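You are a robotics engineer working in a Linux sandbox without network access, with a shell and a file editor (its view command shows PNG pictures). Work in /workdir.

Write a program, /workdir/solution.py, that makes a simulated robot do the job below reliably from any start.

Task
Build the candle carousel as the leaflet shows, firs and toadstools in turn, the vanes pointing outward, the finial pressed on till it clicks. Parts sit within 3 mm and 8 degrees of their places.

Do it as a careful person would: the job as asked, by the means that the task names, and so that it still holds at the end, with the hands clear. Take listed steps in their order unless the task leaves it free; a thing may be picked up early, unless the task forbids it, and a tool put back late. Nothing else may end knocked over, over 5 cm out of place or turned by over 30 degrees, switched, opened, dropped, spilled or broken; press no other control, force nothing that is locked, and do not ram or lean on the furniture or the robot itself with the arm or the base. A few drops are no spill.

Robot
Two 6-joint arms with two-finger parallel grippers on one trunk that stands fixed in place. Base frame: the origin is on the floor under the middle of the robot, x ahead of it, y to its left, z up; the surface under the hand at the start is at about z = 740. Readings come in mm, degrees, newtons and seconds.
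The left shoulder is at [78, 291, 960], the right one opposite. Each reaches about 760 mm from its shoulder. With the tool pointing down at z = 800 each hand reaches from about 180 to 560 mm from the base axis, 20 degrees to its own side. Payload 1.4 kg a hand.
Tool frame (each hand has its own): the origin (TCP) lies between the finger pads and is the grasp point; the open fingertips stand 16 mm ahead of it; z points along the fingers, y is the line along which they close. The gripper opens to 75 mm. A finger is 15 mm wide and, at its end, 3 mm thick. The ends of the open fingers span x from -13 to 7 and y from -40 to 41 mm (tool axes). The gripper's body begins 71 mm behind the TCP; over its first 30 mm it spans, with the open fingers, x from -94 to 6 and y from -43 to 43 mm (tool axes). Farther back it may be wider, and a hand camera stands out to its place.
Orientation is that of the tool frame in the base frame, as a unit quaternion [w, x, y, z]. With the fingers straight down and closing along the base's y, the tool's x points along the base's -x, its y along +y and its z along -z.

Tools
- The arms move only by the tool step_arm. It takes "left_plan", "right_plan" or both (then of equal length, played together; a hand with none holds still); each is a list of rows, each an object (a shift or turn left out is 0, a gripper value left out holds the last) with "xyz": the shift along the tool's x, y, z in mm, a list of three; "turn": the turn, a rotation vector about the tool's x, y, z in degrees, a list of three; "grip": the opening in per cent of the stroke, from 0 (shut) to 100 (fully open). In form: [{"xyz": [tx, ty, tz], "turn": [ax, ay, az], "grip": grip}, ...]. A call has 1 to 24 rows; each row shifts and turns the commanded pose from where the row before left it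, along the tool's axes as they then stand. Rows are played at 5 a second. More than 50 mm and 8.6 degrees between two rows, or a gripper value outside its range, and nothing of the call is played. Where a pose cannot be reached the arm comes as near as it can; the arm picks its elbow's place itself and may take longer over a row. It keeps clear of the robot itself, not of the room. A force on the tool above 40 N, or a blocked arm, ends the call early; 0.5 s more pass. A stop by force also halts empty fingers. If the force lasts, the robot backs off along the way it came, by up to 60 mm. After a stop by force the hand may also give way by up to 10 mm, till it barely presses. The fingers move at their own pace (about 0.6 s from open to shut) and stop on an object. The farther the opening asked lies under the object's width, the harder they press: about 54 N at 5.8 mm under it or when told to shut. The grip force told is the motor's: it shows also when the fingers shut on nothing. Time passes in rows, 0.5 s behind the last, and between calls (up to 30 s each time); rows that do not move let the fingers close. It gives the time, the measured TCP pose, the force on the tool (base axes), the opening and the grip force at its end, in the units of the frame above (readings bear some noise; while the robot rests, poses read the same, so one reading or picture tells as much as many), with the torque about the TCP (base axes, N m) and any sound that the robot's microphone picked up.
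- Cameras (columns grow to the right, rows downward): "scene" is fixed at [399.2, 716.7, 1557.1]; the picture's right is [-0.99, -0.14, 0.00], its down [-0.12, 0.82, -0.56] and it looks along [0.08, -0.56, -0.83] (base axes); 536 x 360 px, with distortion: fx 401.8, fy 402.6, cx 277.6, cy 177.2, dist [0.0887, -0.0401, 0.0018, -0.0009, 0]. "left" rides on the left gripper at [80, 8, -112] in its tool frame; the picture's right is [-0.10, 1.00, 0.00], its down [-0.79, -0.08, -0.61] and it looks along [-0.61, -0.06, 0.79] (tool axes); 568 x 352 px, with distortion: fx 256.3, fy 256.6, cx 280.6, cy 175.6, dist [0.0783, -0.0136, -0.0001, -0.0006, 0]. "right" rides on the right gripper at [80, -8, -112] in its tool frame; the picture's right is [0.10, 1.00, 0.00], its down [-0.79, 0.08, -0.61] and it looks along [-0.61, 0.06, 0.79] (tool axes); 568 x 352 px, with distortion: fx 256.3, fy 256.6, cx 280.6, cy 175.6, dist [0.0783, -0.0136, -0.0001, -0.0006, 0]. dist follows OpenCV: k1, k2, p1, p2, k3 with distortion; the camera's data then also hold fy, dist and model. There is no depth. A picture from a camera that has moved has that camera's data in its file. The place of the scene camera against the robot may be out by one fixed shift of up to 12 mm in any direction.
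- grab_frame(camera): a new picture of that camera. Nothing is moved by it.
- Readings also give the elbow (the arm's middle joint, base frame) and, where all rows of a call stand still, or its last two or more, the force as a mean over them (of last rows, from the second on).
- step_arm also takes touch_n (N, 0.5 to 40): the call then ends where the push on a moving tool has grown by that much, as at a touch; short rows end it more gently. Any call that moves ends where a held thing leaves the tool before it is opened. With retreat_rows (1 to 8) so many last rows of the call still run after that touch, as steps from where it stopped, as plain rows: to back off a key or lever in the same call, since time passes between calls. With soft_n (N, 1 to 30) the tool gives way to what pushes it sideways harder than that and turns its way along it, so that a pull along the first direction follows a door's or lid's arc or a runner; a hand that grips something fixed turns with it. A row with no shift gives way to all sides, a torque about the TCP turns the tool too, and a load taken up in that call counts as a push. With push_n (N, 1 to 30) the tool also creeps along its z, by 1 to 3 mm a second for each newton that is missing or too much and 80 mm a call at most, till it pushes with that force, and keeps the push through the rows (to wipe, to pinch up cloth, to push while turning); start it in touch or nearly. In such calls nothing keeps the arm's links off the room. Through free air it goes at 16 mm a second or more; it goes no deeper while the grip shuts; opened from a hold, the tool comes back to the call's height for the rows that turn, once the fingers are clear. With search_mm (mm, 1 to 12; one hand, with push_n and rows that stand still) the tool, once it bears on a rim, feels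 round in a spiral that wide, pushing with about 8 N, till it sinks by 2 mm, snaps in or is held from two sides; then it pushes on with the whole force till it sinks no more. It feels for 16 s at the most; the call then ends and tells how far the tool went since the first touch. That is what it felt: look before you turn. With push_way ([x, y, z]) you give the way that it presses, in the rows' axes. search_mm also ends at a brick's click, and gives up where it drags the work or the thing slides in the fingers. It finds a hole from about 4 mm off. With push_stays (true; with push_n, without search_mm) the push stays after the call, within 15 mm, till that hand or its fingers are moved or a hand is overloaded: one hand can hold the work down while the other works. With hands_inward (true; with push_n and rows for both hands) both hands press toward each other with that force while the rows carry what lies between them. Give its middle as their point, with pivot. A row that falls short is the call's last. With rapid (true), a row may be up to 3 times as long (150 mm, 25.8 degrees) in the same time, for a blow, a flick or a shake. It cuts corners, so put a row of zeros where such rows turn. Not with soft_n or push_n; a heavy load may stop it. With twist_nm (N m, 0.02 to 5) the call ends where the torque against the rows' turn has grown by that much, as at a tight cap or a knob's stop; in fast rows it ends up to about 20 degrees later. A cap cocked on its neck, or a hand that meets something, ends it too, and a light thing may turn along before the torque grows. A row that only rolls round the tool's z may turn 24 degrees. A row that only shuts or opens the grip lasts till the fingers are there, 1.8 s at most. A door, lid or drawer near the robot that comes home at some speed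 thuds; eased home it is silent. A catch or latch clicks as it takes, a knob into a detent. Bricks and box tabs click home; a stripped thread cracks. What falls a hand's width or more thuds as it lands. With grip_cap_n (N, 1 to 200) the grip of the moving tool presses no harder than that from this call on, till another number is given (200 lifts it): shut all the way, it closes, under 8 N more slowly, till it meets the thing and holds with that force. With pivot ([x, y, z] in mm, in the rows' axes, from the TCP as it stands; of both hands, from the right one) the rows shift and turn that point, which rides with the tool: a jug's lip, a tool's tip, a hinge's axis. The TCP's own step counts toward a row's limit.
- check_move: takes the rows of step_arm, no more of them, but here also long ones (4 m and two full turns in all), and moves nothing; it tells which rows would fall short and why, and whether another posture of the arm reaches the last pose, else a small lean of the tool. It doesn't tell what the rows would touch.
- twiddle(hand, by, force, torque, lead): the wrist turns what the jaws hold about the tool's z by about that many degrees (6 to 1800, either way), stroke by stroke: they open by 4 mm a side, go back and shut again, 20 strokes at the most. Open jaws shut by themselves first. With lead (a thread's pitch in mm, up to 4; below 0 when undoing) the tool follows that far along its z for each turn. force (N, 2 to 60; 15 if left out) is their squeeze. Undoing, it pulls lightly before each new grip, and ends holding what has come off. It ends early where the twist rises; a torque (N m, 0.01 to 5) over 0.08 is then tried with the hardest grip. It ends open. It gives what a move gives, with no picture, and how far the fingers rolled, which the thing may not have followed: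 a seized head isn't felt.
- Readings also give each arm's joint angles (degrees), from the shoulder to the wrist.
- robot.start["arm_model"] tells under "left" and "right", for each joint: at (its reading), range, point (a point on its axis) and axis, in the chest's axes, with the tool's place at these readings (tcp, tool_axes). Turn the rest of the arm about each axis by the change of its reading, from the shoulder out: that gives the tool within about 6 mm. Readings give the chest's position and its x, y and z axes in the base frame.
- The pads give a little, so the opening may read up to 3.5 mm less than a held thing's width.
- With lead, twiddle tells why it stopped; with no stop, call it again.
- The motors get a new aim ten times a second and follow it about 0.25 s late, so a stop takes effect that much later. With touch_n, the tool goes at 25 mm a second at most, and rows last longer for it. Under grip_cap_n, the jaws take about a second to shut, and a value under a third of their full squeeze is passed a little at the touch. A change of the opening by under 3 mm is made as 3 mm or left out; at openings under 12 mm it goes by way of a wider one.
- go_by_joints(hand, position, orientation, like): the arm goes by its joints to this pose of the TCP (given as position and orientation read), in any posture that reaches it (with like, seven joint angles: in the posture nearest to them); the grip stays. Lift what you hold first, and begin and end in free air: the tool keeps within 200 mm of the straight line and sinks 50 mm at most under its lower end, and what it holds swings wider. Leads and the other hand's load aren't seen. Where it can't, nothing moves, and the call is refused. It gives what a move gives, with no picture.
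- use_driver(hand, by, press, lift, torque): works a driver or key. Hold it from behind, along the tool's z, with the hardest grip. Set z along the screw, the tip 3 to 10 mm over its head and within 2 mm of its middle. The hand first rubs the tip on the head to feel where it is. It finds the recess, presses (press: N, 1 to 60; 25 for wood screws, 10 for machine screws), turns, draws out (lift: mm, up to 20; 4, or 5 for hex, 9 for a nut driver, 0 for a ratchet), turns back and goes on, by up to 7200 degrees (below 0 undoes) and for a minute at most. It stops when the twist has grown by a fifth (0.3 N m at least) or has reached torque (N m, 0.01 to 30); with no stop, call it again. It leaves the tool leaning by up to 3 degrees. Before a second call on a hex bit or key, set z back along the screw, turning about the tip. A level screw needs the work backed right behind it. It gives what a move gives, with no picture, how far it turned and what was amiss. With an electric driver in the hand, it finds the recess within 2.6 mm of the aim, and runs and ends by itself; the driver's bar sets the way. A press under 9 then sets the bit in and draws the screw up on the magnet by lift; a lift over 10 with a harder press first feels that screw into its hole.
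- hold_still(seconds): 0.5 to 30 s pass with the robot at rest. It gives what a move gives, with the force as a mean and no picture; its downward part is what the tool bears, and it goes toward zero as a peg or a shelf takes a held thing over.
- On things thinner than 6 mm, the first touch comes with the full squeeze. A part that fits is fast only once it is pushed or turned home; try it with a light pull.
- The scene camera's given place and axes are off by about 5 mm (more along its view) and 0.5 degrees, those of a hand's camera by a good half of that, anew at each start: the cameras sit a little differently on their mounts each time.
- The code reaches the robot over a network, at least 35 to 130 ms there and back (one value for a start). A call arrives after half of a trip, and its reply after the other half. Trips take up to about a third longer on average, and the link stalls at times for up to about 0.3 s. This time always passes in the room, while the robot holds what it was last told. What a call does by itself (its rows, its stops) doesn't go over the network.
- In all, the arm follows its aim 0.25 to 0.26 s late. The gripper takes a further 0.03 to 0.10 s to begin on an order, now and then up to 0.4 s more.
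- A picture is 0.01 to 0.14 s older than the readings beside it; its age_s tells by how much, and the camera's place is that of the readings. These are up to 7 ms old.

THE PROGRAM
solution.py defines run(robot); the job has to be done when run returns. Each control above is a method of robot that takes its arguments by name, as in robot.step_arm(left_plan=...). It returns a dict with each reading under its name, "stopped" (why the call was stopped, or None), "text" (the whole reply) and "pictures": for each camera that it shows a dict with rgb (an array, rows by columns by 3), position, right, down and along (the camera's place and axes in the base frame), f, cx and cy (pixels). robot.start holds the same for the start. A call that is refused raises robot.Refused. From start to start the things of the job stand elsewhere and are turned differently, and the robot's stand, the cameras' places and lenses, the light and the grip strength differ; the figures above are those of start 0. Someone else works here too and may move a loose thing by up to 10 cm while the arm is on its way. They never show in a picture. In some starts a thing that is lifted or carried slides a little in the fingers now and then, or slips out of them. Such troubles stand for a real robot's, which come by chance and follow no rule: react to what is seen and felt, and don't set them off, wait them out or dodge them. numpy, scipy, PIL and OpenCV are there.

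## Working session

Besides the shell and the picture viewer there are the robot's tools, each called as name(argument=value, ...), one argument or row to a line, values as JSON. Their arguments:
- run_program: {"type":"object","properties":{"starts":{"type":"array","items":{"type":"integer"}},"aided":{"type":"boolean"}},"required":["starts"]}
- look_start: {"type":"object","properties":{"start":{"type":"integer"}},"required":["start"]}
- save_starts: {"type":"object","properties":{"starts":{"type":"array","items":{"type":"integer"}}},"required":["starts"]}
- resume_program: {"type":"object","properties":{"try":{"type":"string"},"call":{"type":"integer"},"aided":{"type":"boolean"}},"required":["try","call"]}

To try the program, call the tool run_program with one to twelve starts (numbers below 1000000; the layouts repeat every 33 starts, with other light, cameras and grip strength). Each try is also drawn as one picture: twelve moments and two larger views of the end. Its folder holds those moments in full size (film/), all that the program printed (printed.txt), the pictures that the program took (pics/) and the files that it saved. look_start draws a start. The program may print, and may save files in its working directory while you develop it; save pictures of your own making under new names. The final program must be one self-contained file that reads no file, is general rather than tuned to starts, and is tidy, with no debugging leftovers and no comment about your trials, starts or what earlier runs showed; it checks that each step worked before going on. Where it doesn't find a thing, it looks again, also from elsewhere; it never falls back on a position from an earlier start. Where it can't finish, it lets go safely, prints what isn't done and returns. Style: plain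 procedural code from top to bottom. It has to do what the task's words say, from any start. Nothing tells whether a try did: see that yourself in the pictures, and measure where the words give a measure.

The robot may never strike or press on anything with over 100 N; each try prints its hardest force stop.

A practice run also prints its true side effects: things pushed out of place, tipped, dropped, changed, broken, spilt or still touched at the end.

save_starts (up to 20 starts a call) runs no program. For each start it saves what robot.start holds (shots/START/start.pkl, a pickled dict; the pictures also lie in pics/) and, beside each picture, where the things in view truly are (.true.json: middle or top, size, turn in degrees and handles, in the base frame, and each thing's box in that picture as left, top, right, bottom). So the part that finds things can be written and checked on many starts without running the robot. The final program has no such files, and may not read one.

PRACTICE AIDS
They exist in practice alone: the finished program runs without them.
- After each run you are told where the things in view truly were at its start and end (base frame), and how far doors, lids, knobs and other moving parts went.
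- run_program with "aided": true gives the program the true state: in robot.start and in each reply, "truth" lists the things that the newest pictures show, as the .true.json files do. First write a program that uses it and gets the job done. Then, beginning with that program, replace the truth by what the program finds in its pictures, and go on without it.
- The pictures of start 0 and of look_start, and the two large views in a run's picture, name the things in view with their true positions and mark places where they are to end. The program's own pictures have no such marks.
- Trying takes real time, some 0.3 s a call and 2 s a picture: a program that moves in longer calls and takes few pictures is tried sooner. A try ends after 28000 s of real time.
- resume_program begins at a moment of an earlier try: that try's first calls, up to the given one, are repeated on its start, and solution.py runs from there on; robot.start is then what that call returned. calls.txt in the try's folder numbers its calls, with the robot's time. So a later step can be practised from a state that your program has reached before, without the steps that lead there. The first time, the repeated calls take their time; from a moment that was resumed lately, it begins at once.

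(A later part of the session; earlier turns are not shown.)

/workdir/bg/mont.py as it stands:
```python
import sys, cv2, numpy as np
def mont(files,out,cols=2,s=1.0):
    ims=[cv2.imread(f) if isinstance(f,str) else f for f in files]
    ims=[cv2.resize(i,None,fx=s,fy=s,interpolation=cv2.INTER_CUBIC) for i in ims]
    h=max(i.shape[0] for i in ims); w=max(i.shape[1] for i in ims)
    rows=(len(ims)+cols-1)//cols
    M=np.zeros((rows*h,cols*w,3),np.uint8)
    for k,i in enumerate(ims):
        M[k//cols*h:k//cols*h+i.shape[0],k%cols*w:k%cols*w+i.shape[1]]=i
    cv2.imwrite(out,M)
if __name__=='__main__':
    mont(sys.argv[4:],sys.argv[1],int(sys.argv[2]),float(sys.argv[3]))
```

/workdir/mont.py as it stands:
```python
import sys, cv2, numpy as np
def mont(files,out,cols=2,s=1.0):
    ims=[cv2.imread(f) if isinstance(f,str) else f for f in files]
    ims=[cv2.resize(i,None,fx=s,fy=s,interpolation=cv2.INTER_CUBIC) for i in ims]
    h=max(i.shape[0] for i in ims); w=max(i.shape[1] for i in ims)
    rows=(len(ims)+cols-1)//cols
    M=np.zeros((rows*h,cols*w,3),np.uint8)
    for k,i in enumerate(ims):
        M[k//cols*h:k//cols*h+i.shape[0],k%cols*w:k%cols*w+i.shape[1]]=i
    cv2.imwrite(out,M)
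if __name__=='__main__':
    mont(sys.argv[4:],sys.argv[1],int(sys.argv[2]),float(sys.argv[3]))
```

```bash
cd /workdir; cat src/h_plan.py
```

```text
# ---------------------------------------------------------------- ways to hold the parts
# A set of grasps has the tool's poses on the part (T), the part's width between the fingers, and a cost for each.

OPENING, RELEASE, BACK_OFF = 14.0, 9.0, 45.0
ROUND = spin(np.arange(0, 360, 10))
SYMMETRY = dict({kind: ROUND for kind in SHAPES}, beam=np.array([np.eye(4), spin(180), FLIPPED_BEAM, FLIPPED_BEAM @ spin(180)]),
                vane=spin([0]))


def between_pads(points, margin):
    """Which points in the tool's frame lie between the fingers, with the fingers' outline grown by a margin."""
    x, _, z = np.moveaxis(points, -1, 0)
    return (z < 13.5 + margin) & (x < 8 + margin) & (x > 0.94 * z - 17.5 - margin) & (z > -40 - 10 * margin)


def span(body, poses, margin=1.5):
    """Where a shape begins and ends along the line of closing, for poses of it in the tool's frame."""
    points = apply(poses, body.skin[::1 + len(body.skin) // 1500])
    within = between_pads(points, margin)
    return np.where(within, points[..., 1], 99).min(-1), np.where(within, points[..., 1], -99).max(-1)


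def width_error(body, pose, width):
    """By how many mm a shape, at a pose in the tool's frame, is too thin or too thick for fingers shut to a width."""
    return min(abs(np.add(span(body, pose, margin), (width / 2, -width / 2))).sum() for margin in (1.5, 0, -1.5, -3))


def suits(kind, grasp, width):
    """Whether the open gripper gets to a grasp from outside the part, and closes without meeting another bit of it."""
    points = apply(inv(grasp), SHAPES[kind].skin[::2])
    folded = np.c_[points[:, 0], abs(points[:, 1]) - width / 2, points[:, 2]]
    inside = (abs(points[:, 0]) < 15) & (folded[:, 1] < OPENING / 2) & (points[:, 2] < 18 - BACK_OFF)
    return (not inside.any() and gap_to(FINGERS[1], folded) > -1.1 and gap_to(PALM, points) > 6
            and all(gap_to(FINGERS[1], folded + (0, -OPENING / 2, back)) > 2 for back in (10, 20, 35))
            and width_error(SHAPES[kind], inv(grasp), width) < 7)


def grasp_set(rows):
    return Bag(**dict(zip(('T', 'width', 'cost'), map(np.array, zip(*rows)))))


def blindness(kind, grasp):
    """A cost for a grasp in which the hand's camera looks along an upright part, and so cannot see how it leans."""
    sight = angle(grasp[:3, :3] @ (80, 0, -112), UP)
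    return 8 * (1 - ramp(sight, 15, 45)) * (kind in ('fir', 'toadstool', 'pillar', 'candle'))


def grasps_at(kind, spots):
    """The grasps that close along the y axis of the spots, from all round that axis and at several depths."""
    return grasp_set([(T, width, cost + 0.5 * abs(depth - depths[0]) + blindness(kind, T))
                      for spot, width, cost, depths in spots
                      for pitch, depth in zip(*grid(range(-180, 180, 10), depths))
                      for T in [spot @ pointing(0, pitch) @ at(0, 0, -depth)] if suits(kind, T, width)])


def both_ways(spot, *rest):
    return [(spot, *rest), (spot @ spin(180), *rest)]


SPOTS = dict(
    turntable=[(at(0, 0, 68), 13.8, 0, (2,)), (at(0, 0, 125), 5.7, 6, (2,))],
    fir=[(at(0, 0, 19), 24.4, 0, (6, 10)), (at(0, 0, 30.5), 20.4, 8, (7,)), (at(0, 0, 10.5), 11.6, 4, (8, 11))],
    toadstool=[(at(0, 0, 29), 24.8, 0, (2, 8)), (at(0, 0, 16), 14, 0, (6, 10))],
    pillar=[(at(0, 0, 62), 15.1, 0, (2, 8)), (at(0, 0, 102), 15.9, 5, (3, 8))],
    candle=[(at(0, 0, 45), 13.8, 0, (2, 8)), (at(0, 0, 52), 13.8, 2, (6, 10)), (at(0, 0, 12), 13.8, 8, (2, 8))],
    beam=[(at(x, 0, 4.5), 18, abs(x) / 12, (10.5, 8)) for x in (-45, -25, 25, 45)]
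    + [(at(x, 0, 4.5) @ spin(90, X), 9, 6, (5,)) for x in (-40, 40)],
    hub=[(at(0, 0, 34), 11.8, 0, (9, 11)), (at(-26, 0, 18) @ spin(90, X), 12, 8, (5,)),
         (at(-26, 0, 18) @ spin(-90, X), 12, 8, (5,))],
    vane=both_ways(at(0, 0, 22.5), 11.6, 2, (10,)) + both_ways(BLADE @ at(62, 0), 36, 8, (8, 11))
    + both_ways(BLADE @ at(30, 0) @ spin(90, X), 2, 5, (8, 12)) + both_ways(BLADE @ at(58, 0) @ spin(90, X), 2, 7, (8, 13, 18))
    + [(at(0, 0, 6) @ spin(a), 5.9, 12, (10,)) for a in (0, 90, 180, 270)],
    finial=[(at(0, 0, BALL), 24, 0, (10, 8))]
    + [(at(0, 0, BALL) @ spin(lean, X), 24, abs(lean) / 5, (10,)) for lean in (-40, -20, 20, 40)])
PINCHES = {kind: [(*spot[:3], spot[3][0]) for spot in spots] for kind, spots in SPOTS.items()}
PINCHES['vane'] += (both_ways(at(0, 0, 14.5) @ spin(90, X), 25, 6, 7) + both_ways(at(0, 0, 20), 11.6, 2, 8)
                    + both_ways(BLADE @ at(26, 0), 23, 6, 8) + both_ways(BLADE @ at(44, 0), 30, 6, 8)
                    + both_ways(BLADE @ at(44, 0) @ spin(90, X), 2, 5, 12))
GRASPS = {kind: grasps_at(kind, spots) for kind, spots in SPOTS.items()}
AXLES = dict(turntable=GRASPS['turntable'], hub=grasps_at('hub', [(at(0, 0, 35), 11.2, 0, (9,)), (at(0, 0, 44), 5.2, 3, (10,))]))


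def hold_of(hand):
    return grasp_set([(inv(hand.held.T), hand.width, 0)])


# ---------------------------------------------------------------- choosing how to take, to pass and to set a part

SWAP_COST, TURN_COST, TOO_DEAR = 22, 18, 58
PUSHES = dict({kind: (3, 6, 9) for kind in SHAPES}, finial=(6, 12, 16, 20, 24, 28, 32, 20, 32))


def strain(hand, q):
    """A cost for joints that are near their limits, near the robot's body or where something went wrong before."""
    cost = 0.4 * np.maximum(0, 14 - joint_room(q)) + 0.02 * abs(q[..., 4]) + 0.02 * abs(q[..., 5])
    cost += 1.5 * np.maximum(0, 4 - joint_room(q))
    cost += 0.5 * np.maximum(0, -28 - q[..., 1]) + 0.8 * np.maximum(0, -48 - q[..., 2])
    return cost + sum(15 * np.exp(-(norm(q - bad) / 20) ** 2) for bad in hand.shunned)


def tightness(spare):
    return np.where(spare > 0, 12 / (1 + np.maximum(spare, 0)) - 1, np.inf)


def pose_costs(hand, tools, gaps, around, lift, slack=0, load=None, push=0):
    """Costs of tool poses that the open hand enters along its fingers, pushes down at and leaves upward.

    There is a row of poses for each gap. The cost is infinite where a pose won't do or its row has better ones.
    """
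    costs, spare = np.full(tools.shape[:2], np.inf), np.full(tools.shape[:2], 10.0)
    q = np.zeros(tools.shape[:2] + (4, 6))
    near = joint_room(joints_for(hand, tools)) > -2 * slack
    T = tools[near]
    q[near] = joints_for(hand, np.stack([T, T @ at(0, 0, -15), at(0, 0, lift) @ T, T @ at(0, 0, -BACK_OFF)], 1))
    near[near] = joint_room(q[near]).min(1) > -2 * slack
    near[near] = joint_room(q[near, 0] + strain_for(q[near, 0], push)) > -2 * slack - 2
    costs[near] = strain(hand, q[near]).max(1)
    for stations, stride, keep in (((0,), 12, 60), ((0, 2, 3), 5, 12), ((0,), 1, 4), ((1, 2, 3), 2, 2)):
        total = costs + tightness(spare)
        np.put_along_axis(costs, np.argsort(total, 1)[:, keep:], np.inf, 1)
        rows, columns = np.nonzero(np.isfinite(costs + total))
        for station, first in zip(*grid(stations, range(0, len(rows), 150))):
            some = rows[first:first + 150], columns[first:first + 150]
            here = room_at(hand, around, q[(*some, station)], gaps[some[0]], load, stride)
            spare[some] = np.minimum(spare[some], here + slack)
    return costs + tightness(spare)


def best_poses(hand, poses, grasps, opening, around, lift, slack=0, push=0):
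    """For each grasp the cost and the index of the best one of a part's poses."""
    costs = pose_costs(hand, poses @ grasps.T[:, None], grasps.width + opening, around, lift, slack, push=push)
    return costs.min(1), costs.argmin(1)


def seat_poses(kind, seats):
    return np.concatenate([world(seat) @ SYMMETRY[kind] for seat in seats])


def takes_from(kind, T, width):
    """How the other hand may take a part that is held so: costs, and poses on the part, for each grasp and spin."""
    grasps = GRASPS[kind]
    takes = SYMMETRY[kind][::2 if kind in ('candle', 'fir', 'toadstool') else 1] @ grasps.T[:, None]
    fingers = [FINGERS[side].skin + (0, side * gap / 2, -back) for side in (-1, 1) for gap, back in
               ((width, 0), (width + RELEASE, 0), (width + RELEASE, 20))]
    giver = cKDTree(np.concatenate([*fingers, thinned(PALM.skin, 1.3)]), balanced_tree=False)
    spare = np.where(angle((inv(T) @ takes)[..., :3, 2], UP) > 50, 10.0, 0)
    for opening, back, stride in ((OPENING, 0, 12), (0, 0, 3), (OPENING, 0, 3), (OPENING, 20, 6)):
        some = np.nonzero(spare > 0)
        points, needs = gripper_points(grasps.width[some[0]] + opening, stride)
        points = apply(inv(T) @ takes[some] @ at(0, 0, -back), points)
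        spare[some] = np.minimum(spare[some], (giver.query(points, distance_upper_bound=40)[0] - 2 * needs + 1.5).min(1, initial=10))
    return tightness(spare) + 1.5 * np.maximum(0, 8 - spare) + grasps.cost[:, None], takes


def has_leeway(hand, tools):
    """Whether the arm has some degrees to spare at tool poses, and where it backs off from them."""
    able = joint_room(joints_for(hand, tools)) > 5
    able[able] = joint_room(joints_for(hand, tools[able] @ at(0, 0, -BACK_OFF))) > 5
    return able


def meeting_tools(job, hand):
    """Many poses of a tool in the free air between the two arms, all well within its reach."""
    places = apply(job.stand.T, RANDOM.uniform((300, -110, 930), (470, 110, 1100), (80000, 3)))
    tools = frame(places, Rotation.random(len(places), random_state=RANDOM).as_matrix())
    return tools[has_leeway(hand, tools)]


def meeting(job, kind, giver, T, width, take, take_width, arounds):
    """The cost and the giver's tool pose of the best place to pass a part from one grasp to another."""
    taker = other(job, giver)
    tools = np.array([giver.meetings, giver.meetings @ inv(T) @ take])
    tools = tools[:, has_leeway(taker, tools[1])]
    if tools.shape[1] < 4:
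        return np.inf, None
    q = [joints_for(hand, poses) for hand, poses in zip((giver, taker), tools)]
    best = np.argsort(strain(giver, q[0]) + strain(taker, q[1]))[:16]
    load = apply(inv(T), SHAPES[kind].corners)
    costs = sum(pose_costs(hand, poses[best, None], np.full(len(best), gap + OPENING), arounds[hand], 0, -2, load)[:, 0]
                for hand, poses, gap, load in zip((giver, taker), tools, (width, take_width), (load, None)))
    a, b = (body_points(hand, joints[best], 0, None, 12) for hand, joints in zip((giver, taker), q))
    apart = norm(a[0][:, :, None] - b[0][:, None]) - a[1][:, None] - b[1]
    costs[np.minimum(apart[:, -10:].min((1, 2)), apart[:, :, -10:].min((1, 2))) < 10] = np.inf
    return costs.min() / 2, tools[0, best[costs.argmin()]]


def best_swap(job, kind, giver, T, width, endings, arounds, limit, twice):
    """The best change of hands after which a part can be set, at once or with a second change, or None."""
    taker, widths = other(job, giver), GRASPS[kind].width
    costs, takes = takes_from(kind, T, width)
    best, tries = Bag(cost=limit), 0
    totals = SWAP_COST + costs + (SWAP_COST + endings[giver].min() if twice else endings[taker][:, None])
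    order = np.argsort((totals + twice * RANDOM.uniform(0, 10, costs.shape)).ravel())
    for k, j in zip(*np.unravel_index(order, costs.shape)):
        if not totals[k, j] < best.cost - 1 or tries > (5 if twice else 12):
            break
        cost, tool = meeting(job, kind, giver, T, width, takes[k, j], widths[k], arounds)
        tries += 0.04 if tool is None else 0.4 if cost == np.inf else 1
        cost += SWAP_COST + costs[k, j] + (0 if twice else endings[taker][k])
        if twice and cost < best.cost:
            back = best_swap(job, kind, taker, takes[k, j], widths[k], endings, arounds, best.cost - cost, False)
            cost += back.cost if back else np.inf
        if cost < best.cost:
            best = Bag(cost=cost, tool=tool, T=takes[k, j], width=widths[k])
    return best if best.cost < limit else None


def endings_for(job, kind, seats, arounds):
    """For each hand and grasp, what it costs to set a part on the best of the seats."""
    return {hand: GRASPS[kind].cost + best_poses(hand, seat_poses(kind, seats), GRASPS[kind], RELEASE, arounds[hand],
                                                 seats[0].depth + 14, 0, max(PUSHES[kind]))[0] for hand in job.hands}


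def exact_picks(hand, part, around, slack):
    grasps, spins = GRASPS[part.kind], SYMMETRY[part.kind]
    costs, best = best_poses(hand, world(part) @ spins, grasps, OPENING, around, 35, slack)
    return [Bag(part=part, hand=hand, T=spins[best[k]] @ grasps.T[k], width=grasps.width[k], number=k,
                effort=costs[k] + grasps.cost[k] / 2) for k in np.nonzero(np.isfinite(costs))[0]]


def skewed_picks(hand, part, around, slack, count=80000):
    """Picks that close somewhat askew on a part. The fingers hold it so, or turn it straight as they shut."""
    rows = RANDOM.integers(len(PINCHES[part.kind]), size=count)
    places, widths, costs, depths = (np.array(column)[rows] for column in zip(*PINCHES[part.kind]))
    skews, shallow = RANDOM.normal(size=(count, 3)) * (17, 0, 17), RANDOM.uniform(-3, 4, count)
    T = (RANDOM.choice(SYMMETRY[part.kind], count) @ places @ turn(skews) @ pointing(0, RANDOM.uniform(-180, 180, count))
         @ frame(np.outer(np.minimum(depths + shallow, np.maximum(depths, 11.5)), -UP)))
    some = np.nonzero((norm(skews) < 42) & (T[:, :3, 2] @ world(part)[2, :3] < -0.5))[0]
    some = some[joint_room(joints_for(hand, world(part) @ T[some])) > -slack][:2000]
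    low, high = span(part.shape, inv(T[some]))
    T, spans, excess = T[some] @ frame(np.outer(low + high, Y / 2)), high - low, high - low - widths[some]
    costs = (costs + 0.35 * norm(skews) + shallow)[some] + np.where((spans > 0) & (excess < 16), 0.3 * abs(excess), np.inf)
    costs += pose_costs(hand, world(part) @ T[:, None], spans + OPENING, around, 35, slack)[:, 0]
    return [Bag(part=part, hand=hand, T=T[k], width=spans[k], number=None, effort=costs[k] + 8)
            for k in np.argsort(costs)[:40] if costs[k] < np.inf and suits(part.kind, T[k], spans[k])]


def add_onward_costs(job, picks, endings, arounds):
    """Notes what it costs to set the part after each pick: at once or, for the easiest picks, by changing hands."""
    least = min(costs.min() for costs in endings.values())
    for pick in picks:
        pick.onward = np.inf if pick.number is None else endings[pick.hand][pick.number]
    for twice, count in ((False, 12), (True, 6)):
        for pick in sorted(picks, key=lambda pick: pick.effort + RANDOM.uniform(0, 4))[:count]:
            limit = min(3 * TOO_DEAR, *[p.effort + p.onward for p in picks]) - pick.effort
            if limit > (1 + twice) * SWAP_COST + least + 8:
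                swap = best_swap(job, pick.part.kind, pick.hand, pick.T, pick.width, endings, arounds, limit, twice)
                pick.onward = swap.cost if swap else pick.onward


def pick_cost(pick):
    return pick.effort + min(pick.onward, 3 * TOO_DEAR)


def plan_pick(job, parts, seats):
    """The part, the hand and the grasp with which one of the seats is filled most easily, or None."""
    arounds = {hand: surroundings(job, hand, partner=()) for hand in job.hands}
    endings, picks = endings_for(job, parts[0].kind, seats, arounds), []
    for picker, slack in ((exact_picks, 0), (skewed_picks, 0), (exact_picks, 2), (skewed_picks, 2), (skewed_picks, 3)):
        if not picks or not slack and min(map(pick_cost, picks)) > TOO_DEAR:
            more = [pick for part in parts for hand in job.hands
                    for pick in picker(hand, part, surroundings(job, hand, [part], partner=()), slack)]
            add_onward_costs(job, more, endings, arounds)
            picks += more
    return min(picks, key=pick_cost, default=None)


def easiest_pick(job, part):
    picks = [pick for picker in (exact_picks, skewed_picks) for hand in job.hands
             for pick in picker(hand, part, surroundings(job, hand, [part], partner=()), 0)]
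    return min(picks, key=lambda pick: pick.effort, default=Bag(effort=np.inf))


def plan_early_pick(job):
    """A pick for a vane that would be much harder to get at with the carousel standing before it, or None."""
    carousel = [new_part(kind, T) for kind, row in SEATS.items() if row.carrier is None for T in row.poses]
    later = Bag(**{**vars(job), 'parts': job.parts + carousel})
    for vane in lying(job, 'vane'):
        if apply(vane.T, vane.shape.middle)[0] > 50:
            pick = easiest_pick(job, vane)
            if pick.effort < 25 and easiest_pick(later, vane).effort > max(28, pick.effort + 10):
                return pick
    return None


def plan_seating(job, hand, seats, slack=1.0):
    """The cost, the seat and the part's pose on it for the best way to set what a hand holds."""
    kind, around = hand.held.kind, surroundings(job, hand, partner=())
    poses = seat_poses(kind, seats)
    cost, k = best_poses(hand, poses, hold_of(hand), RELEASE, around, seats[0].depth + 14, slack, max(PUSHES[kind]))
    return Bag(cost=cost[0], seat=seats[k[0] * len(seats) // len(poses)], T=poses[k[0]])


def plan_turn(job, hand, seats):
    """The cost and the degrees of the best turn of the seats' wheel after which a held part can be set."""
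    wheel, pose, turns = seats[0].parent, seats[0].parent.T, []
    for degrees in (-135, -90, -60, -30, 30, 60, 90, 135, 180):
        wheel.T = pose @ spin(degrees)
        turns.append(Bag(cost=TURN_COST + abs(degrees) / 6 + plan_seating(job, hand, seats).cost, degrees=degrees))
    wheel.T = pose
    return min(turns, key=lambda turn: turn.cost)


def plan_swap(job, hand, seats, limit):
    kind, hold = hand.held.kind, hold_of(hand)
    arounds = {h: surroundings(job, h, [hand.held], partner=()) for h in job.hands}
    endings = endings_for(job, kind, seats, arounds)
    return (best_swap(job, kind, hand, hold.T[0], hand.width, endings, arounds, limit, False)
            or best_swap(job, kind, hand, hold.T[0], hand.width, endings, arounds, limit, True))
```

```bash
cd /workdir; cat ll.sh sm.sh pp.sh; W=170 ./ll.sh 172 940 1075 | head -80
```

```text
#!/bin/bash
# ./ll.sh START [from_call [to_call]] : the newest log of a start without the quiet lines
d=$(ls -d /workdir/runs/*_start$1 | tail -1); grep -v '^\.' $d/log.txt | awk -v a=${2:-0} -v b=${3:-99999} '{n=$1+0} ($1 !~ /^[0-9]+$/) || (n>=a && n<=b)' | cut -c1-${W:-200}
#!/bin/bash
# ./sm.sh RUN : one summary per start of a batch
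for d in /workdir/runs/$1_start*; do echo "== $(basename $d) $(grep -- ' -- ' $d/log.txt | tail -1) $(grep END $d/log.txt)"; grep -E "SETBACK|CRASH|Error|STOP| turn |survey" $d/log.txt | cut -c1-${W:-130} | head -${N:-14}; done
#!/bin/bash
# ./pp.sh START pattern... : montage of debug pictures
d=$(ls -d /workdir/runs/*_start$1 | tail -1); shift; f=""; for p in "$@"; do f="$f $(ls $d/dbg*$p*.png)"; done; echo $f | sed "s#$d/##g"; python3 /workdir/mont.py /workdir/v/a.png 1 ${SC:-0.8} $f
 945 hold vane [(0.45), (0.54)] 134 1.0 3 [0.5 0.6 -0.3 0.2 -0.8 1. ]
 945 find_held [(0.47), (0.37), (0.49), (0.51), (0.48), (0.46), (0.48), (0.5), (0.51)] 0.65 0 [-13.8 -1. -7.8 -1.8 5.9 0.3]
 949 hold vane [(0.72), (0.6)] 102 1.0 2 [0.7 0.7 -0.4 -1.1 0.3 0.5]
 953 hold vane [(0.4), (0.55)] 94 1.0 2 [0.4 0.1 -1.1 -1.7 -1. 1.5]
 957 hold vane [(0.45), (0.48)] 99 1.0 2 [1.1 0.3 -0.5 0.8 -0.3 0.6]
 957 reached vane 0.7 [-0.2 -0.6 -0. ]
 960 swap 16.3 2.0 1.4
 965 hold vane [(0.45), (0.47)] 124 1.0 2 [-1.1 0.5 -2.2 -2.4 -0.4 0.3]
 965 find_held [(0.42), (0.26), (0.32), (0.26), (0.29), (0.27), (0.41), (0.16), (0.07), (0.22)] 0.46 2 [-1.1 0.6 -2.3 -2.4 -0.3 0. ]
 967 -- 1303s cpu210 481MB 17 seated
 968 hold vane [(0.54)] 58 1.0 3 [0.3 0.6 0. -0.4 -0.8 -0.8]
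 972 look right [((0.0), 0), ((0.0), 0)] [0. 0. 0. 0. 0. 0.]
 972 hold vane [(0.31), (0.55)] 285 1.0 2 [0.9 -0.9 -0.8 -0.3 2.4 0.7]
 972 find_held [(0.48), (0.45), (0.43), (0.44), (0.43), (0.4), (0.43)] 0.5 1 [0.9 -1.1 -0.8 -0.3 2.4 1.1]
 972 find_held [(0.5), (0.44), (0.34), (0.45), (0.44), (0.29), (0.42)] 0.52 1 [-0.1 -0.5 -0.1 0.4 -0.3 0.8]
 972 hold vane [(0.35), (0.59)] 282 1.0 0 [0.1 -0.3 -0.4 -0.1 0.1 0.9]
 972 find_held [(0.51), (0.45), (0.45), (0.29), (0.45), (0.46), (0.45)] 0.54 0 [0.1 -0.4 -0.4 -0.1 0. 1. ]
 972 deliver vane right 3.3 3.3 None
 977 hold vane [(0.41), (0.1)] 258 1.0 1 [0.3 -0.2 1.4 0.2 -0.7 0.4]
 977 find_held [(0.21), (0.5), (0.42), (0.17), (0.49), (0.3)] 0.59 0 [0.1 0.5 -7. 3.5 0.9 -1.7]
 977 hold vane [(0.73), (0.56)] 239 1.0 0 [-0.3 -0. 0.1 -0.1 -0. 0.1]
 981 hold vane [(0.6), (0.59)] 275 1.0 0 [0.1 -0. -0.5 -0.2 0.1 0.1]
 984 hold vane [(0.56), (0.61)] 281 1.0 0 [0.1 0.1 -0.1 -0.1 -0. 0. ]
 987 hold vane [(0.57), (0.63)] 271 1.0 0 [0.1 -0. -0.2 0. 0.1 -0.1]
 991 hold vane [(0.55), (0.6)] 273 1.0 0 [-0.1 -0. 0.1 -0. -0.1 0.1]
 995 hold vane [(0.55), (0.6)] 267 1.0 0 [-0.1 -0. 0.1 -0.1 0.1 0.1]
 998 hold vane [(0.55), (0.59)] 284 1.0 0 [-0. -0. -0.1 -0.1 -0.1 0.1]
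 1001 hold vane [(0.54), (0.62)] 286 1.0 0 [0.1 0. -0.1 0. 0.1 -0.1]
 1001 line_up [2.3 -2.7 3. ] [1.3 0.4 0.4] [-0. -2.3 0.4] [2.9 -2.2 0.7] [1.4 -2.8 0.4] [2. -2.5 1.1] [0. -2.2 -0.5]
 1004 hold vane [(0.56), (0.66)] 290 1.0 0 [0.1 0.1 -0. -0. -0.1 -0.1]
 1004 entry [0.4 -1. 0.5] [-1.5 -1.8 1.2]
 1007 hold vane [(0.56), (0.65)] 293 1.0 0 [-0.1 -0.1 0.4 0.1 -0. 0.1]
 1007 entry [2. 3.2 0.2] [0. 0. 0.4]
 1010 spin hub 54.0 [0.41 0.44 0.47 0.55] 0.44
 1012 SETBACK the right hand cannot reach its goal
 1012 -- 1368s cpu219 481MB 17 seated
 1024 look left [((0.3), 714), ((0.21), 1386)] [0. 0. 0. 0. 0. 0.]
 1026 review 4 can 0.83/33 can 0.77/72 can 0.71/33 can 0.80/69 pil 0.67/131 pil 0.64/71 toa 0.67/126 toa 0.75/24 >> 0.75/24 fir 0.65/100 van 0.11/518 >> 0.13/727 van 0.61
 1026 -- 1390s cpu223 481MB 17 seated
 1027 hold vane [(0.75)] 63 1.0 0 [-0. -0. 0.3 0.3 0.3 -0.1]
 1031 look left [((0.0), 78), ((0.0), 78)] [0. 0. 0. 0. 0. 0.]
 1032 look right [((0.0), 0), ((0.0), 0)] [0. 0. 0. 0. 0. 0.]
 1032 hold vane [(0.72), (0.65)] 273 1.0 0 [-0. -0.1 -0.6 -0. 0.2 0.1]
 1032 find_held [(0.55), (0.44), (0.57), (0.5), (0.35), (0.47), (0.57)] 0.66 0 [0. 0. 0. 0.1 0. -0.1]
 1032 hold vane [(0.71), (0.64)] 277 1.0 0 [0. -0. -0.1 -0. 0.1 0.1]
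 1032 deliver vane right inf inf (56, 'at[68.93 -1.7 23.77] w36.0 tilt63')
 1037 look left [((0.0), 0), ((0.0), 0)] [0. 0. 0. 0. 0. 0.]
 1038 look right [((0.0), 0), ((0.0), 0)] [0. 0. 0. 0. 0. 0.]
 1038 hold vane [(0.54), (0.7)] 119 1.0 0 [-0.7 0.1 1.4 0.4 -0.4 -0.1]
 1041 look left [((0.0), 0), ((0.0), 0)] [0. 0. 0. 0. 0. 0.]
 1042 look right [((0.0), 0), ((0.0), 0)] [0. 0. 0. 0. 0. 0.]
 1042 hold vane [(0.49), (0.69)] 118 1.0 0 [0.2 -0. 0.1 0.2 -0.3 -0.2]
 1045 look left [((0.0), 0), ((0.0), 0)] [0. 0. 0. 0. 0. 0.]
 1046 look right [((0.0), 0), ((0.0), 0)] [0. 0. 0. 0. 0. 0.]
 1046 hold vane [(0.51), (0.57)] 112 1.0 1 [0.4 -0.5 -0.8 -2.4 -0.5 1.2]
 1049 look left [((0.0), 0), ((0.0), 0)] [0. 0. 0. 0. 0. 0.]
 1050 look right [((0.0), 0), ((0.0), 0)] [0. 0. 0. 0. 0. 0.]
 1050 hold vane [(0.52), (0.52)] 123 1.0 1 [0.5 0.2 -0.5 0. -0.4 -0.8]
 1050 reached vane 0.7 [0.7 -1.9 -0.8]
 1051 look left [((0.0), 0), ((0.0), 0)] [0. 0. 0. 0. 0. 0.]
 1052 look right [((0.0), 0), ((0.0), 0)] [0. 0. 0. 0. 0. 0.]
 1053 swap 9.6 36.0 33.9
 1057 look left [((0.0), 0), ((0.0), 0)] [0. 0. 0. 0. 0. 0.]
 1058 look right [((0.0), 0), ((0.0), 0)] [0. 0. 0. 0. 0. 0.]
 1058 hold vane [(0.5), (0.6)] 180 33.9 1 [-0.4 0.5 1.2 0.4 -0.2 0.7]
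 1059 -- 1436s cpu229 481MB 17 seated
 1060 look left [((0.0), 0), ((0.0), 0)] [0. 0. 0. 0. 0. 0.]
 1060 hold vane [(0.54)] 82 33.9 1 [0.3 0. 0.3 0.6 -0.3 -1.8]
 1060 deliver vane left 4.7 4.7 None
 1065 hold vane [(0.8), (0.64)] 212 33.9 1 [-1.6 -0.5 -0.4 0. 1.4 -1.1]
 1065 spin hub 49.5 [0.43 0.5 0.52 0.62] 0.35
 1065 hold vane [(0.8), (0.65)] 211 33.9 1 [-0.1 -0.1 0.2 -0.1 0.1 -0.2]
 1065 SETBACK the vane has slid, or its seat has turned away
 1065 -- 1444s cpu230 481MB 17 seated
 1066 hold vane [(0.81)] 83 33.9 1 [-0. -0. 0.1 -0. 0. -0. ]
 1066 deliver vane left inf 26.8 None
 1066 SETBACK there is no way to turn the hub
 1066 -- 1446s cpu230 481MB 17 seated
 1067 hold vane [(0.81)] 83 33.9 1 [-0.1 -0. 0.1 -0. -0. 0. ]
 1067 deliver vane left inf 26.8 None
```

```bash
cd /workdir; cat src/e_move.py
```

```text
# ---------------------------------------------------------------- keeping clear of things

def thinned(points, step):
    """Fewer of a gripper's points: so far apart near the fingertips, and wider with the distance from them."""
    level = np.round(np.log2(1 + norm(points) / 30))[:, None]
    return points[np.unique(np.c_[np.round(points / step / 2 ** level), level], axis=0, return_index=True)[1]]


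GRIPPER = RANDOM.permutation([(*point, side) for side, body in ((-1, FINGERS[-1]), (1, FINGERS[1]), (0, PALM))
                              for point in thinned(body.skin, 2.5)])
ARM_RADIUS = 55
STAND_POINTS = skin([block((80, 166), (-430, 430), (800, 860))], 8)


def leaflet_on(ends, back):
    """A search tree over the face of the leaflet, from the two ends of its foot and the way it leans."""
    along, up = grid(np.linspace(0, 1, 80), np.arange(0, 300, 6))
    return cKDTree(ends[0] + np.outer(along, ends[1] - ends[0]) + np.outer(up, UP + 0.33 * back))


def gripper_points(gap, stride=1):
    """Points on a gripper with one gap or several, and how much room each of them needs."""
    return GRIPPER[::stride, :3] + np.multiply.outer(gap, GRIPPER[::stride, 3:] / 2 * Y), 1.5 + norm(GRIPPER[::stride, :3]) / 16


def body_points(hand, q, gap, load=None, stride=1):
    """Points on a hand, its load and (the last ten) its arm for rows of joints, and the room that each needs."""
    points, needs = gripper_points(gap, stride)
    load = np.zeros((0, 3)) if load is None else load[::stride]
    _, elbow, _, wrist, tool = (nudged(hand.origin, hand.errors[6:]) @ link for link in links(q + hand.errors[:6]))
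    groups = [apply(tool @ hand.fix, points), apply(tool @ hand.fix, load),
              apply(elbow, np.outer(np.linspace(0, 1, 7), FOREARM)), apply(wrist, block(0, 0, (0, 45, 80)))]
    return np.concatenate(groups, 1), np.r_[needs, [1.5] * len(load), [ARM_RADIUS] * 10]


def own_room(q):
    """How much room the hand and its camera have beside their own upper arm and its foot."""
    shoulder, *_, tool = links(q)
    points = apply(inv(shoulder) @ tool, [(104, 24, -122), (104, -24, -122), (0, 0, 10)])
    beside_arm = norm(points - np.clip(points[..., 2:], -80, UPPER_ARM) * UP) - ARM_RADIUS
    points = apply(tool, block((72, 104), (-24, 24), -122))
    return np.minimum(beside_arm.min(-1), norm(points - np.clip(points[..., 2:], -100, 30) * UP).min(-1) - 66)


def stand_room(q, gap, stride):
    """How much room the hand has before the stand as the robot reckons it, which goes by the read joints."""
    x, _, z = np.moveaxis(apply(links(q)[-1], gripper_points(gap, stride)[0]), -1, 0)
    return np.hypot(np.maximum(x - 106, 0), np.maximum(abs(z + 130) - 30, 0)).min(-1) - 6


def floor_height(points):
    """The height of the mat, or of the table beside it."""
    x, y = points[..., 0], points[..., 1]
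    return np.where((x > MAT_X[0] - 3) & (x < MAT_X[1] + 3) & (abs(y) < MAT_Y[1] + 3), 0, TABLE_Z)


def surroundings(job, hand, ignore=(), partner=(0,)):
    """Search trees over what a hand must not touch, each with the extra room it needs.

    The other arm counts where it is, lowered by each of the heights under partner.
    """
    things = [apply(world(part), part.shape.skin) for part in job.parts
              if part is not hand.held and part not in ignore]
    fixed = [KIT.skin[KIT.skin[:, 2] > 1], job.leaflet.data, apply(job.stand.T, STAND_POINTS)]
    clouds = [(np.concatenate(fixed + things), 0)]
    if partner:
        second = other(job, hand)
        points = body_points(second, second.q[None], second.gap)[0] - np.outer(partner, UP)[:, None]
        clouds += [(points[:, :-10].reshape(-1, 3), 28), (points[:, -10:].reshape(-1, 3), ARM_RADIUS + 20)]
    return [Bag(tree=cKDTree(cloud, balanced_tree=False), extra=extra, low=cloud.min(0), high=cloud.max(0))
            for cloud, extra in clouds]


def room(around, points, needs, enough=10):
    """For each row of points the least room, up to enough, that they have beyond their needs."""
    spare = points[..., 2] - floor_height(points) - (needs - 2)
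    for cloud in around:
        reach = needs + cloud.extra + enough
        near = ((points > cloud.low - reach[:, None]) & (points < cloud.high + reach[:, None])).all(-1)
        for group in (near & (needs < 6), near & (needs >= 6) & (needs < 30), near & (needs >= 30)):
            if group.any():
                column = np.nonzero(group)[1]
                distance = cloud.tree.query(points[group], distance_upper_bound=reach[column].max())[0]
                spare[group] = np.minimum(spare[group], distance - needs[column] - cloud.extra)
    return np.minimum(spare.min(-1), enough)


def room_at(hand, around, q, gap, load=None, stride=1, enough=10):
    """The least room that an arm has, for each row of its joints."""
    return np.min([room(around, *body_points(hand, q, gap, load, stride), enough), own_room(q),
                   stand_room(q, gap, stride)], 0)


def load_points(hand):
    return None if hand.held is None else apply(hand.held.T, hand.held.shape.skin[::3])


def between(a, b, step):
    """Rows of joints from a to b, about so many mm apart at the hand, that start and end gently."""
    poses = links(a + np.linspace(0, 1, 9)[:, None] * (b - a))[-1]
    steps = offset(poses[:-1], poses[1:])
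    length = 8 * np.maximum(norm(steps[:, :3]), 5 * norm(steps[:, 3:])).max()
    share = np.linspace(0, 1, int(1.5 * length / step) + 2)[1:, None]
    return a + share ** 2 * (3 - 2 * share) * (b - a)


# ---------------------------------------------------------------- moving

def record(job, reply):
    for hand in job.hands:
        hand.q = solve_joints(inv(hand.foot) @ read_pose(reply, hand.name))
        hand.gap, hand.force = reply[hand.name + '_finger_gap'], np.array(reply[hand.name + '_force'])
        hand.tool = node(tool_pose(hand))
        if hand.held is not None:
            hand.held.parent = hand.tool
    return reply


def forget(job, part):
    """Drops a part, and what it carries, from the known ones, and notes where to look for it."""
    for rider in riders(job, part):
        forget(job, rider)
    job.parts.remove(part)
    job.last_seen = apply(world(part), part.shape.middle)
    for hand in job.hands:
        hand.held = None if hand.held is part else hand.held


def riders(job, wheel):
    return [part for part in job.parts if part.parent is wheel]


def regain(job, hand):
    """Gives the arm a known aim again, just above where it stands, after a call that ended early."""
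    aim = joints_for(hand, at(0, 0, 3) @ tool_pose(hand))
    hand.aim = np.clip(aim if joint_room(aim) > -4 else hand.q, *(JOINT_LIMITS + (1, -1)).T)
    pose = hand.foot @ links(hand.aim)[-1]
    try:
        record(job, job.robot.go_by_joints(hand=hand.name, position=pose[:3, 3].tolist(),
                                           orientation=np.roll(Rotation.from_matrix(pose[:3, :3]).as_quat(), 1).tolist()))
    except job.robot.Refused:
        hand.aim = hand.q.copy()


def row_size(a, b):
    """The step between two rows of joints, as a share of the longest that is allowed."""
    step = offset(links(a)[-1], links(b)[-1])
    return max(norm(step[:3]) / 47, norm(step[3:]) / 8.1)


def play(job, hand, path):
    """Commands rows of joints. Returns whether they were all played."""
    if not np.isfinite(path).all():
        return False
    path = [np.clip(q, *(JOINT_LIMITS + (-4, 4)).T) for q in path]
    path = [q for a, b in zip([hand.aim, *path], path)
            for q in np.linspace(a, b, 2 if row_size(a, b) < 1 else int(1.3 * row_size(a, b)) + 2)[1:]]
    for first in range(0, len(path), 24):
        poses = links(np.array([hand.aim, *path[first:first + 24]]))[-1]
        steps = inv(poses[:-1]) @ poses[1:]
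        plan = [dict(xyz=step[:3, 3].tolist(), turn=turn_vector(step).tolist()) for step in steps]
        reply = record(job, job.robot.step_arm(**{hand.name + '_plan': plan}))
        hand.aim = np.array(path[first + len(plan) - 1])
        job.clicked |= 'snap' in reply['text'] or 'click' in reply['text']
        job.unsure |= 'thud' in reply['text']
        if reply['stopped'] or 'out of reach' in reply['text']:
            DEBUG('STOP', hand.name, reply['stopped'], odd(reply))  #DEV
            regain(job, hand)
            return False
    return True


def waysides(hand, q):
    """Rows of joints by which a hand may leave a pose, or come to it."""
    tool = tool_pose(hand, q)
    outward = unit(tool[:3, 3] * (1, 1, 0))
    poses = [at(0, 0, lift) @ tool for lift in (50, 100, 170)]
    poses += [at(0, 0, 20) @ tool @ at(0, 0, -60), frame(40 * outward + 60 * UP) @ tool, frame(50 * outward + 10 * UP) @ tool]
    tucked = [q + share * (np.r_[q[0], REST[1:]] - q) for share in (0.4, 1)]
    return [q] + [way for way in [*joints_for(hand, np.array(poses)), *tucked] if joint_room(way) > -2]


def way_out(hand, q, spare):
    """Rows of joints that lead from a pose to ever more room, found by trying short moves at random."""
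    chain = [q]
    for size in (8, 14, 24, 40, 50):
        tool, here = tool_pose(hand, chain[-1]), spare(chain[-1][None], 30)[0]
        drift = RANDOM.dirichlet((1, 1), 80) @ [UP, -tool[:3, 2]]
        steps = RANDOM.normal(size=(80, 6)) * size * (0.5, 0.5, 0.5, 0.2, 0.2, 0.2) + np.c_[size * drift, 0 * drift]
        rows = joints_for(hand, nudged(tool, steps))
        rows = rows[(joint_room(rows) > min(-2, joint_room(q))) & (here < 30)]
        roomiest = rows[np.argsort(-spare(rows, 60, 5))[:6]] if len(rows) else []
        chain += next(([row] for row in roomiest if spare(between(chain[-1], row, 8), 30).min() > here - 0.7), [])
    return chain


def free_way(hand, start, goal, spare, growth):
    """Corners of a short way on which the room grows by so much per mm from its ends, or None."""
    ends, known = np.array([start, goal]), {}
    least = spare(ends)

    def is_free(a, b):
        path = between(a, b, 18)
        distances = norm(links(path)[-1][:, None, :3, 3] - links(ends)[-1][:, :3, 3])
        wanted = np.minimum(14, (least + growth * distances).min(1))
        return all((spare(path[k::4]) >= wanted[k::4] - 1).all() for k in range(min(4, len(path))))

    ways = [[start, a, b, goal] for a in waysides(hand, start) for b in waysides(hand, goal)]
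    ways += [[start, a, REST * (hand.side * share, 1, 1, 1, 1, 1), b, goal] for _, a, b, _ in ways for share in (-3, 1)]
    for way in sorted(ways, key=lambda way: norm(np.diff(way, axis=0)).sum() + 5 * len(way)):
        legs = {(a.tobytes(), b.tobytes()): (a, b) for a, b in zip(way, way[1:]) if norm(a - b) > 1e-6}
        for key, leg in legs.items():
            if key not in known and all(known.get(key, True) for key in legs):
                known[key] = is_free(*leg)
        if all(known.get(key, False) for key in legs):
            return [b for a, b in legs.values()]
    return None


def route(job, hand, goal, around=None):
    """Corners of a free way from where the hand is to the goal's joints, or None. Tight ends are left first."""
    around, load = around or surroundings(job, hand), load_points(hand)

    def spare(q, enough=15, stride=1):
        return room_at(hand, around, q, hand.gap, load, stride, enough)

    for growth, escape in ((0.25, False), (0.25, True), (0.1, False), (0.1, True), (0.1, True)):
        out, back = (way_out(hand, end, spare) if escape else [end] for end in (hand.q, goal))
        way = free_way(hand, out[-1], back[-1], spare, growth)
        if way is not None:
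            DEBUG('route', growth, escape, spare(np.array([hand.q, goal])), len(out), len(way), len(back), quiet=growth > .2)  #DEV
            return [*out[1:], *way, *back[-2::-1]]
    DEBUG('no route', spare(np.array([hand.q, goal])), hand.q, goal)  #DEV
    return None


REST = np.array([8.0, -18, 12, 75, 0, 0])


def follow(job, hand, corners, step=36):
    path = [q for a, b in zip([hand.aim, *corners], corners) for q in between(a, b, step)]
    return play(job, hand, path)


def travel(job, hand, goal):
    """Goes to the goal's joints by a free way."""
    corners = route(job, hand, goal) if joint_room(goal) > -4 else None
    if corners is None or not follow(job, hand, corners):
        hand.shunned.append(np.nan_to_num(goal))
        raise Setback(f'the {hand.name} hand did not get to its goal')


def visit(job, hand, goals, partner=(0,)):
    """Goes to the first of many rows of joints that has room and a free way to it. Returns whether there was one."""
    around = surroundings(job, hand, partner=partner)
    roomy = (q for q in goals if room_at(hand, around, q[None], hand.gap, load_points(hand), 1, 15)[0] > 14)
    for _, goal in zip(range(6), roomy):
        corners = route(job, hand, goal, around)
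        if corners is not None and follow(job, hand, corners):
            return True
    return False


def rest(job, hand):
    hand.fix = np.eye(4)
    if norm(hand.aim - REST * (hand.side, 1, 1, 1, 1, 1)) > 1:
        travel(job, hand, REST * (hand.side, 1, 1, 1, 1, 1))


def set_grip(job, hand, gap):
    record(job, job.robot.step_arm(**{hand.name + '_plan': [dict(grip=float(np.clip(gap / 0.75, 0, 100)))]}))


LAG = np.array([0.25, 0.5, 0.45, 0.35, 0.4, 0.3])
SHAKE = np.array([0.3, 0.7, -0.5, 0.5, -0.45, 0.35])


def line_to(hand, goal, rows, pivot=(0, 0, 0)):
    """Rows of joints that take the tool straight to a pose."""
    start = tool_pose(hand)
    return joints_for(hand, nudged(start, np.linspace(0, 1, rows + 1)[1:, None] * offset(start, goal, pivot), pivot))


def glide(job, hand, goal, step=8, tremble=0, slack=4):
    """Moves straight to a pose, with each joint aimed ahead by what its friction makes it lag."""
    way = offset(tool_pose(hand), goal)
    path = line_to(hand, goal, int(max(norm(way[:3]), 4 * norm(way[3:])) / step) + 2)
    if joint_room(path).min() < -slack:
        return False
    return play(job, hand, shaken(path + LAG * np.clip((path[-1] - hand.q) / 0.15, -1, 1), tremble, 0))


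def shaken(path, first, last):
    """A path with a fading tremble on it, which frees the joints from their friction."""
    sizes = np.minimum(np.linspace(first, last, len(path)), 0.95 / row_size(path[0] - SHAKE, path[0] + SHAKE))
    return path + (sizes * (-1) ** np.arange(len(path)))[:, None] * SHAKE


def run_up(hand, goal, way, tremble):
    """Rows of joints that tremble a way off a pose and then come to it briskly, which ends alike each time."""
    line = joints_for(hand, frame(np.outer(np.linspace(1, 0, 4 if norm(way) < 15 else 7), way)) @ goal)
    if joint_room(line).min() < -4:
        raise Setback(f'the {hand.name} hand cannot reach its goal')
    lead = LAG * np.clip((line[-1] - line[0]) / 0.15, -1, 1)
    return np.r_[line[:1], shaken(np.tile(line[0], (23 - len(line), 1)), tremble, 1), line[:1], line[1:] + lead]


def sink(job, hand, depth, rows, tremble=0):
    """Lowers the hand's aim, so that it pushes on where it can't follow."""
    path = hand.aim + np.linspace(0, 1, rows + 1)[1:, None] * (joints_for(hand, at(0, 0, -depth) @ tool_pose(hand)) - hand.q)
    ending = shaken(np.tile(path[-1], (8, 1)), tremble, 0) if tremble else path[:0]
    if joint_room(path[-1]) < -9 or not play(job, hand, np.r_[shaken(path, tremble, tremble), ending]):
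        raise Setback(f'the {hand.name} hand was stopped on its way down')


STIFFNESS = np.array([80, 80, 80, 10, 10, 10]) * np.pi / 180


def strain_for(q, force):
    """How many degrees beyond where they stand the joints are aimed to push straight down with a force."""
    heights = links(q[..., None, :] + 0.01 * np.eye(7, 6, -1))[-1][..., 2, 3]
    return force * np.degrees(heights[..., :1] - heights[..., 1:]) / 10 / STIFFNESS


def press(job, hand, easy, force):
    """From an easy aim, pushes straight down with a force for a second, trembling, and eases off again."""
    path = easy + np.outer(np.r_[1:5, [5] * 6, 4:-1:-1] / 5, strain_for(hand.q, force))
    if joint_room(path).min() < -9:
        raise Setback(f'the {hand.name} hand cannot push any harder')
    play(job, hand, shaken(path, 2.8, 0))
```

```bash
cd /workdir; d=runs/030_start172; grep -v '^\.' $d/log.txt | grep -E "SETBACK| -- |deliver|fetch|turn |spin|review|left vane|left hub" | awk '$1>640 && $1<1070' | cut -c1-330; ls $d/dbg09[5-9]* $d/dbg10[0-7]*
```

```text
 661 left hub 0.73 587 [-0.5 0.1 -0.1 0. -0.5 0.2] []
 664 -- 909s cpu161 481MB 13 seated
 664 fetch vane right 32 31.0 None at[40.06 -9.63 19.41] w12.754472343976762 tilt82 [30. -160. 10.] 73 22
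 683 -- 932s cpu166 481MB 13 seated
 688 deliver vane right inf inf (32, 'at[1.74 -0. 32.35] w11.6 tilt10')
 712 -- 972s cpu171 481MB 13 seated
 713 deliver vane left 1.5 1.5 None
 736 left vane 0.63 356 [0.1 -0. 1. -2.1 -2.8 -0.2] [([-0.7 , 0.56, 137.68, -0.77, -3.07, -20.1 ])]
 736 -- 1006s cpu173 481MB 14 seated
 736 fetch vane left 5 5.0 9 at[-1.74 0. 32.35] w11.6 tilt10 [-63. -201. 15.] 0 34
 749 -- 1019s cpu175 481MB 14 seated
 750 deliver vane left 3.3 3.3 None
 779 left vane 0.59 289 [-0.2 -0.4 0.7 -3. 3.1 0.2] [([0.82, 0.24, 137.44, -0.09, 0.02, -19.25])]
 779 -- 1056s cpu178 481MB 15 seated
 779 fetch vane right 2 36.0 42 at[-3.42 0. 31.9 ] w11.6 tilt20 [-58. -428. -3.] 30 34
 792 -- 1071s cpu181 481MB 15 seated
 793 deliver vane right inf inf (36, 'at[30. 7.24 23.56] w2.0 tilt65')
 817 -- 1102s cpu185 481MB 15 seated
 822 deliver vane left 2.1 2.1 None
 846 left vane 0.7 302 [0. -0.3 0.3 -2.8 1.1 0.1] [([1.02, 0.49, 137.76, -2.02, 1.56, -19.91])]
 846 -- 1143s cpu188 481MB 16 seated
 846 fetch vane right 8 34.0 296 at[60.26 -11.58 14.7 ] w2.0 tilt115 [69. -318. 10.] 73 14
 863 -- 1163s cpu192 481MB 16 seated
 868 deliver vane right inf inf (34, 'at[1.74 0. 32.35] w11.6 tilt10')
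 891 -- 1200s cpu197 481MB 16 seated
 892 deliver vane left 5.8 5.8 None
 916 left vane 0.7 180 [-0.1 -0.1 -0.1 -2.2 -1.3 -0.2] [([1.06, 2.46, 137.17, -3.75, 1.49, -21.16])]
 916 -- 1237s cpu199 481MB 17 seated
 916 fetch vane left 6 37.0 364 at[62.45 -11.05 14.95] w2.0 tilt114 [-134. -348. 10.] 73 22
 934 -- 1259s cpu203 481MB 17 seated
 939 deliver vane left inf inf (37, 'at[34. 6.27 23.1 ] w2.0 tilt68')
 967 -- 1303s cpu210 481MB 17 seated
 972 deliver vane right 3.3 3.3 None
 1010 spin hub 54.0 [0.41 0.44 0.47 0.55] 0.44
 1012 SETBACK the right hand cannot reach its goal
 1012 -- 1368s cpu219 481MB 17 seated
 1026 review 4 can 0.83/33 can 0.77/72 can 0.71/33 can 0.80/69 pil 0.67/131 pil 0.64/71 toa 0.67/126 toa 0.75/24 >> 0.75/24 fir 0.65/100 van 0.11/518 >> 0.13/727 van 0.61/406 van 0.60/571 tur 0.57/446 hub 0.61/645 bea 0.74/365 van 0.66/557 fir 0.60/124
 1026 -- 1390s cpu223 481MB 17 seated
 1032 deliver vane right inf inf (56, 'at[68.93 -1.7 23.77] w36.0 tilt63')
 1059 -- 1436s cpu229 481MB 17 seated
 1060 deliver vane left 4.7 4.7 None
 1065 spin hub 49.5 [0.43 0.5 0.52 0.62] 0.35
 1065 SETBACK the vane has slid, or its seat has turned away
 1065 -- 1444s cpu230 481MB 17 seated
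 1066 deliver vane left inf 26.8 None
 1066 SETBACK there is no way to turn the hub
 1066 -- 1446s cpu230 481MB 17 seated
 1067 deliver vane left inf 26.8 None
 1067 SETBACK there is no way to turn the hub
 1067 -- 1447s cpu231 481MB 17 seated
 1068 deliver vane left inf 26.8 None
 1068 SETBACK there is no way to turn the hub
 1068 -- 1449s cpu231 481MB 17 seated
 1069 deliver vane left inf 26.8 None
 1069 SETBACK there is no way to turn the hub
 1069 -- 1451s cpu232 481MB 17 seated
runs/030_start172/dbg0959_swap.png
runs/030_start172/dbg0972_study.png
runs/030_start172/dbg0977_over.png
runs/030_start172/dbg1026_review.png
runs/030_start172/dbg1032_study.png
runs/030_start172/dbg1052_swap.png
runs/030_start172/dbg1065_over.png
```

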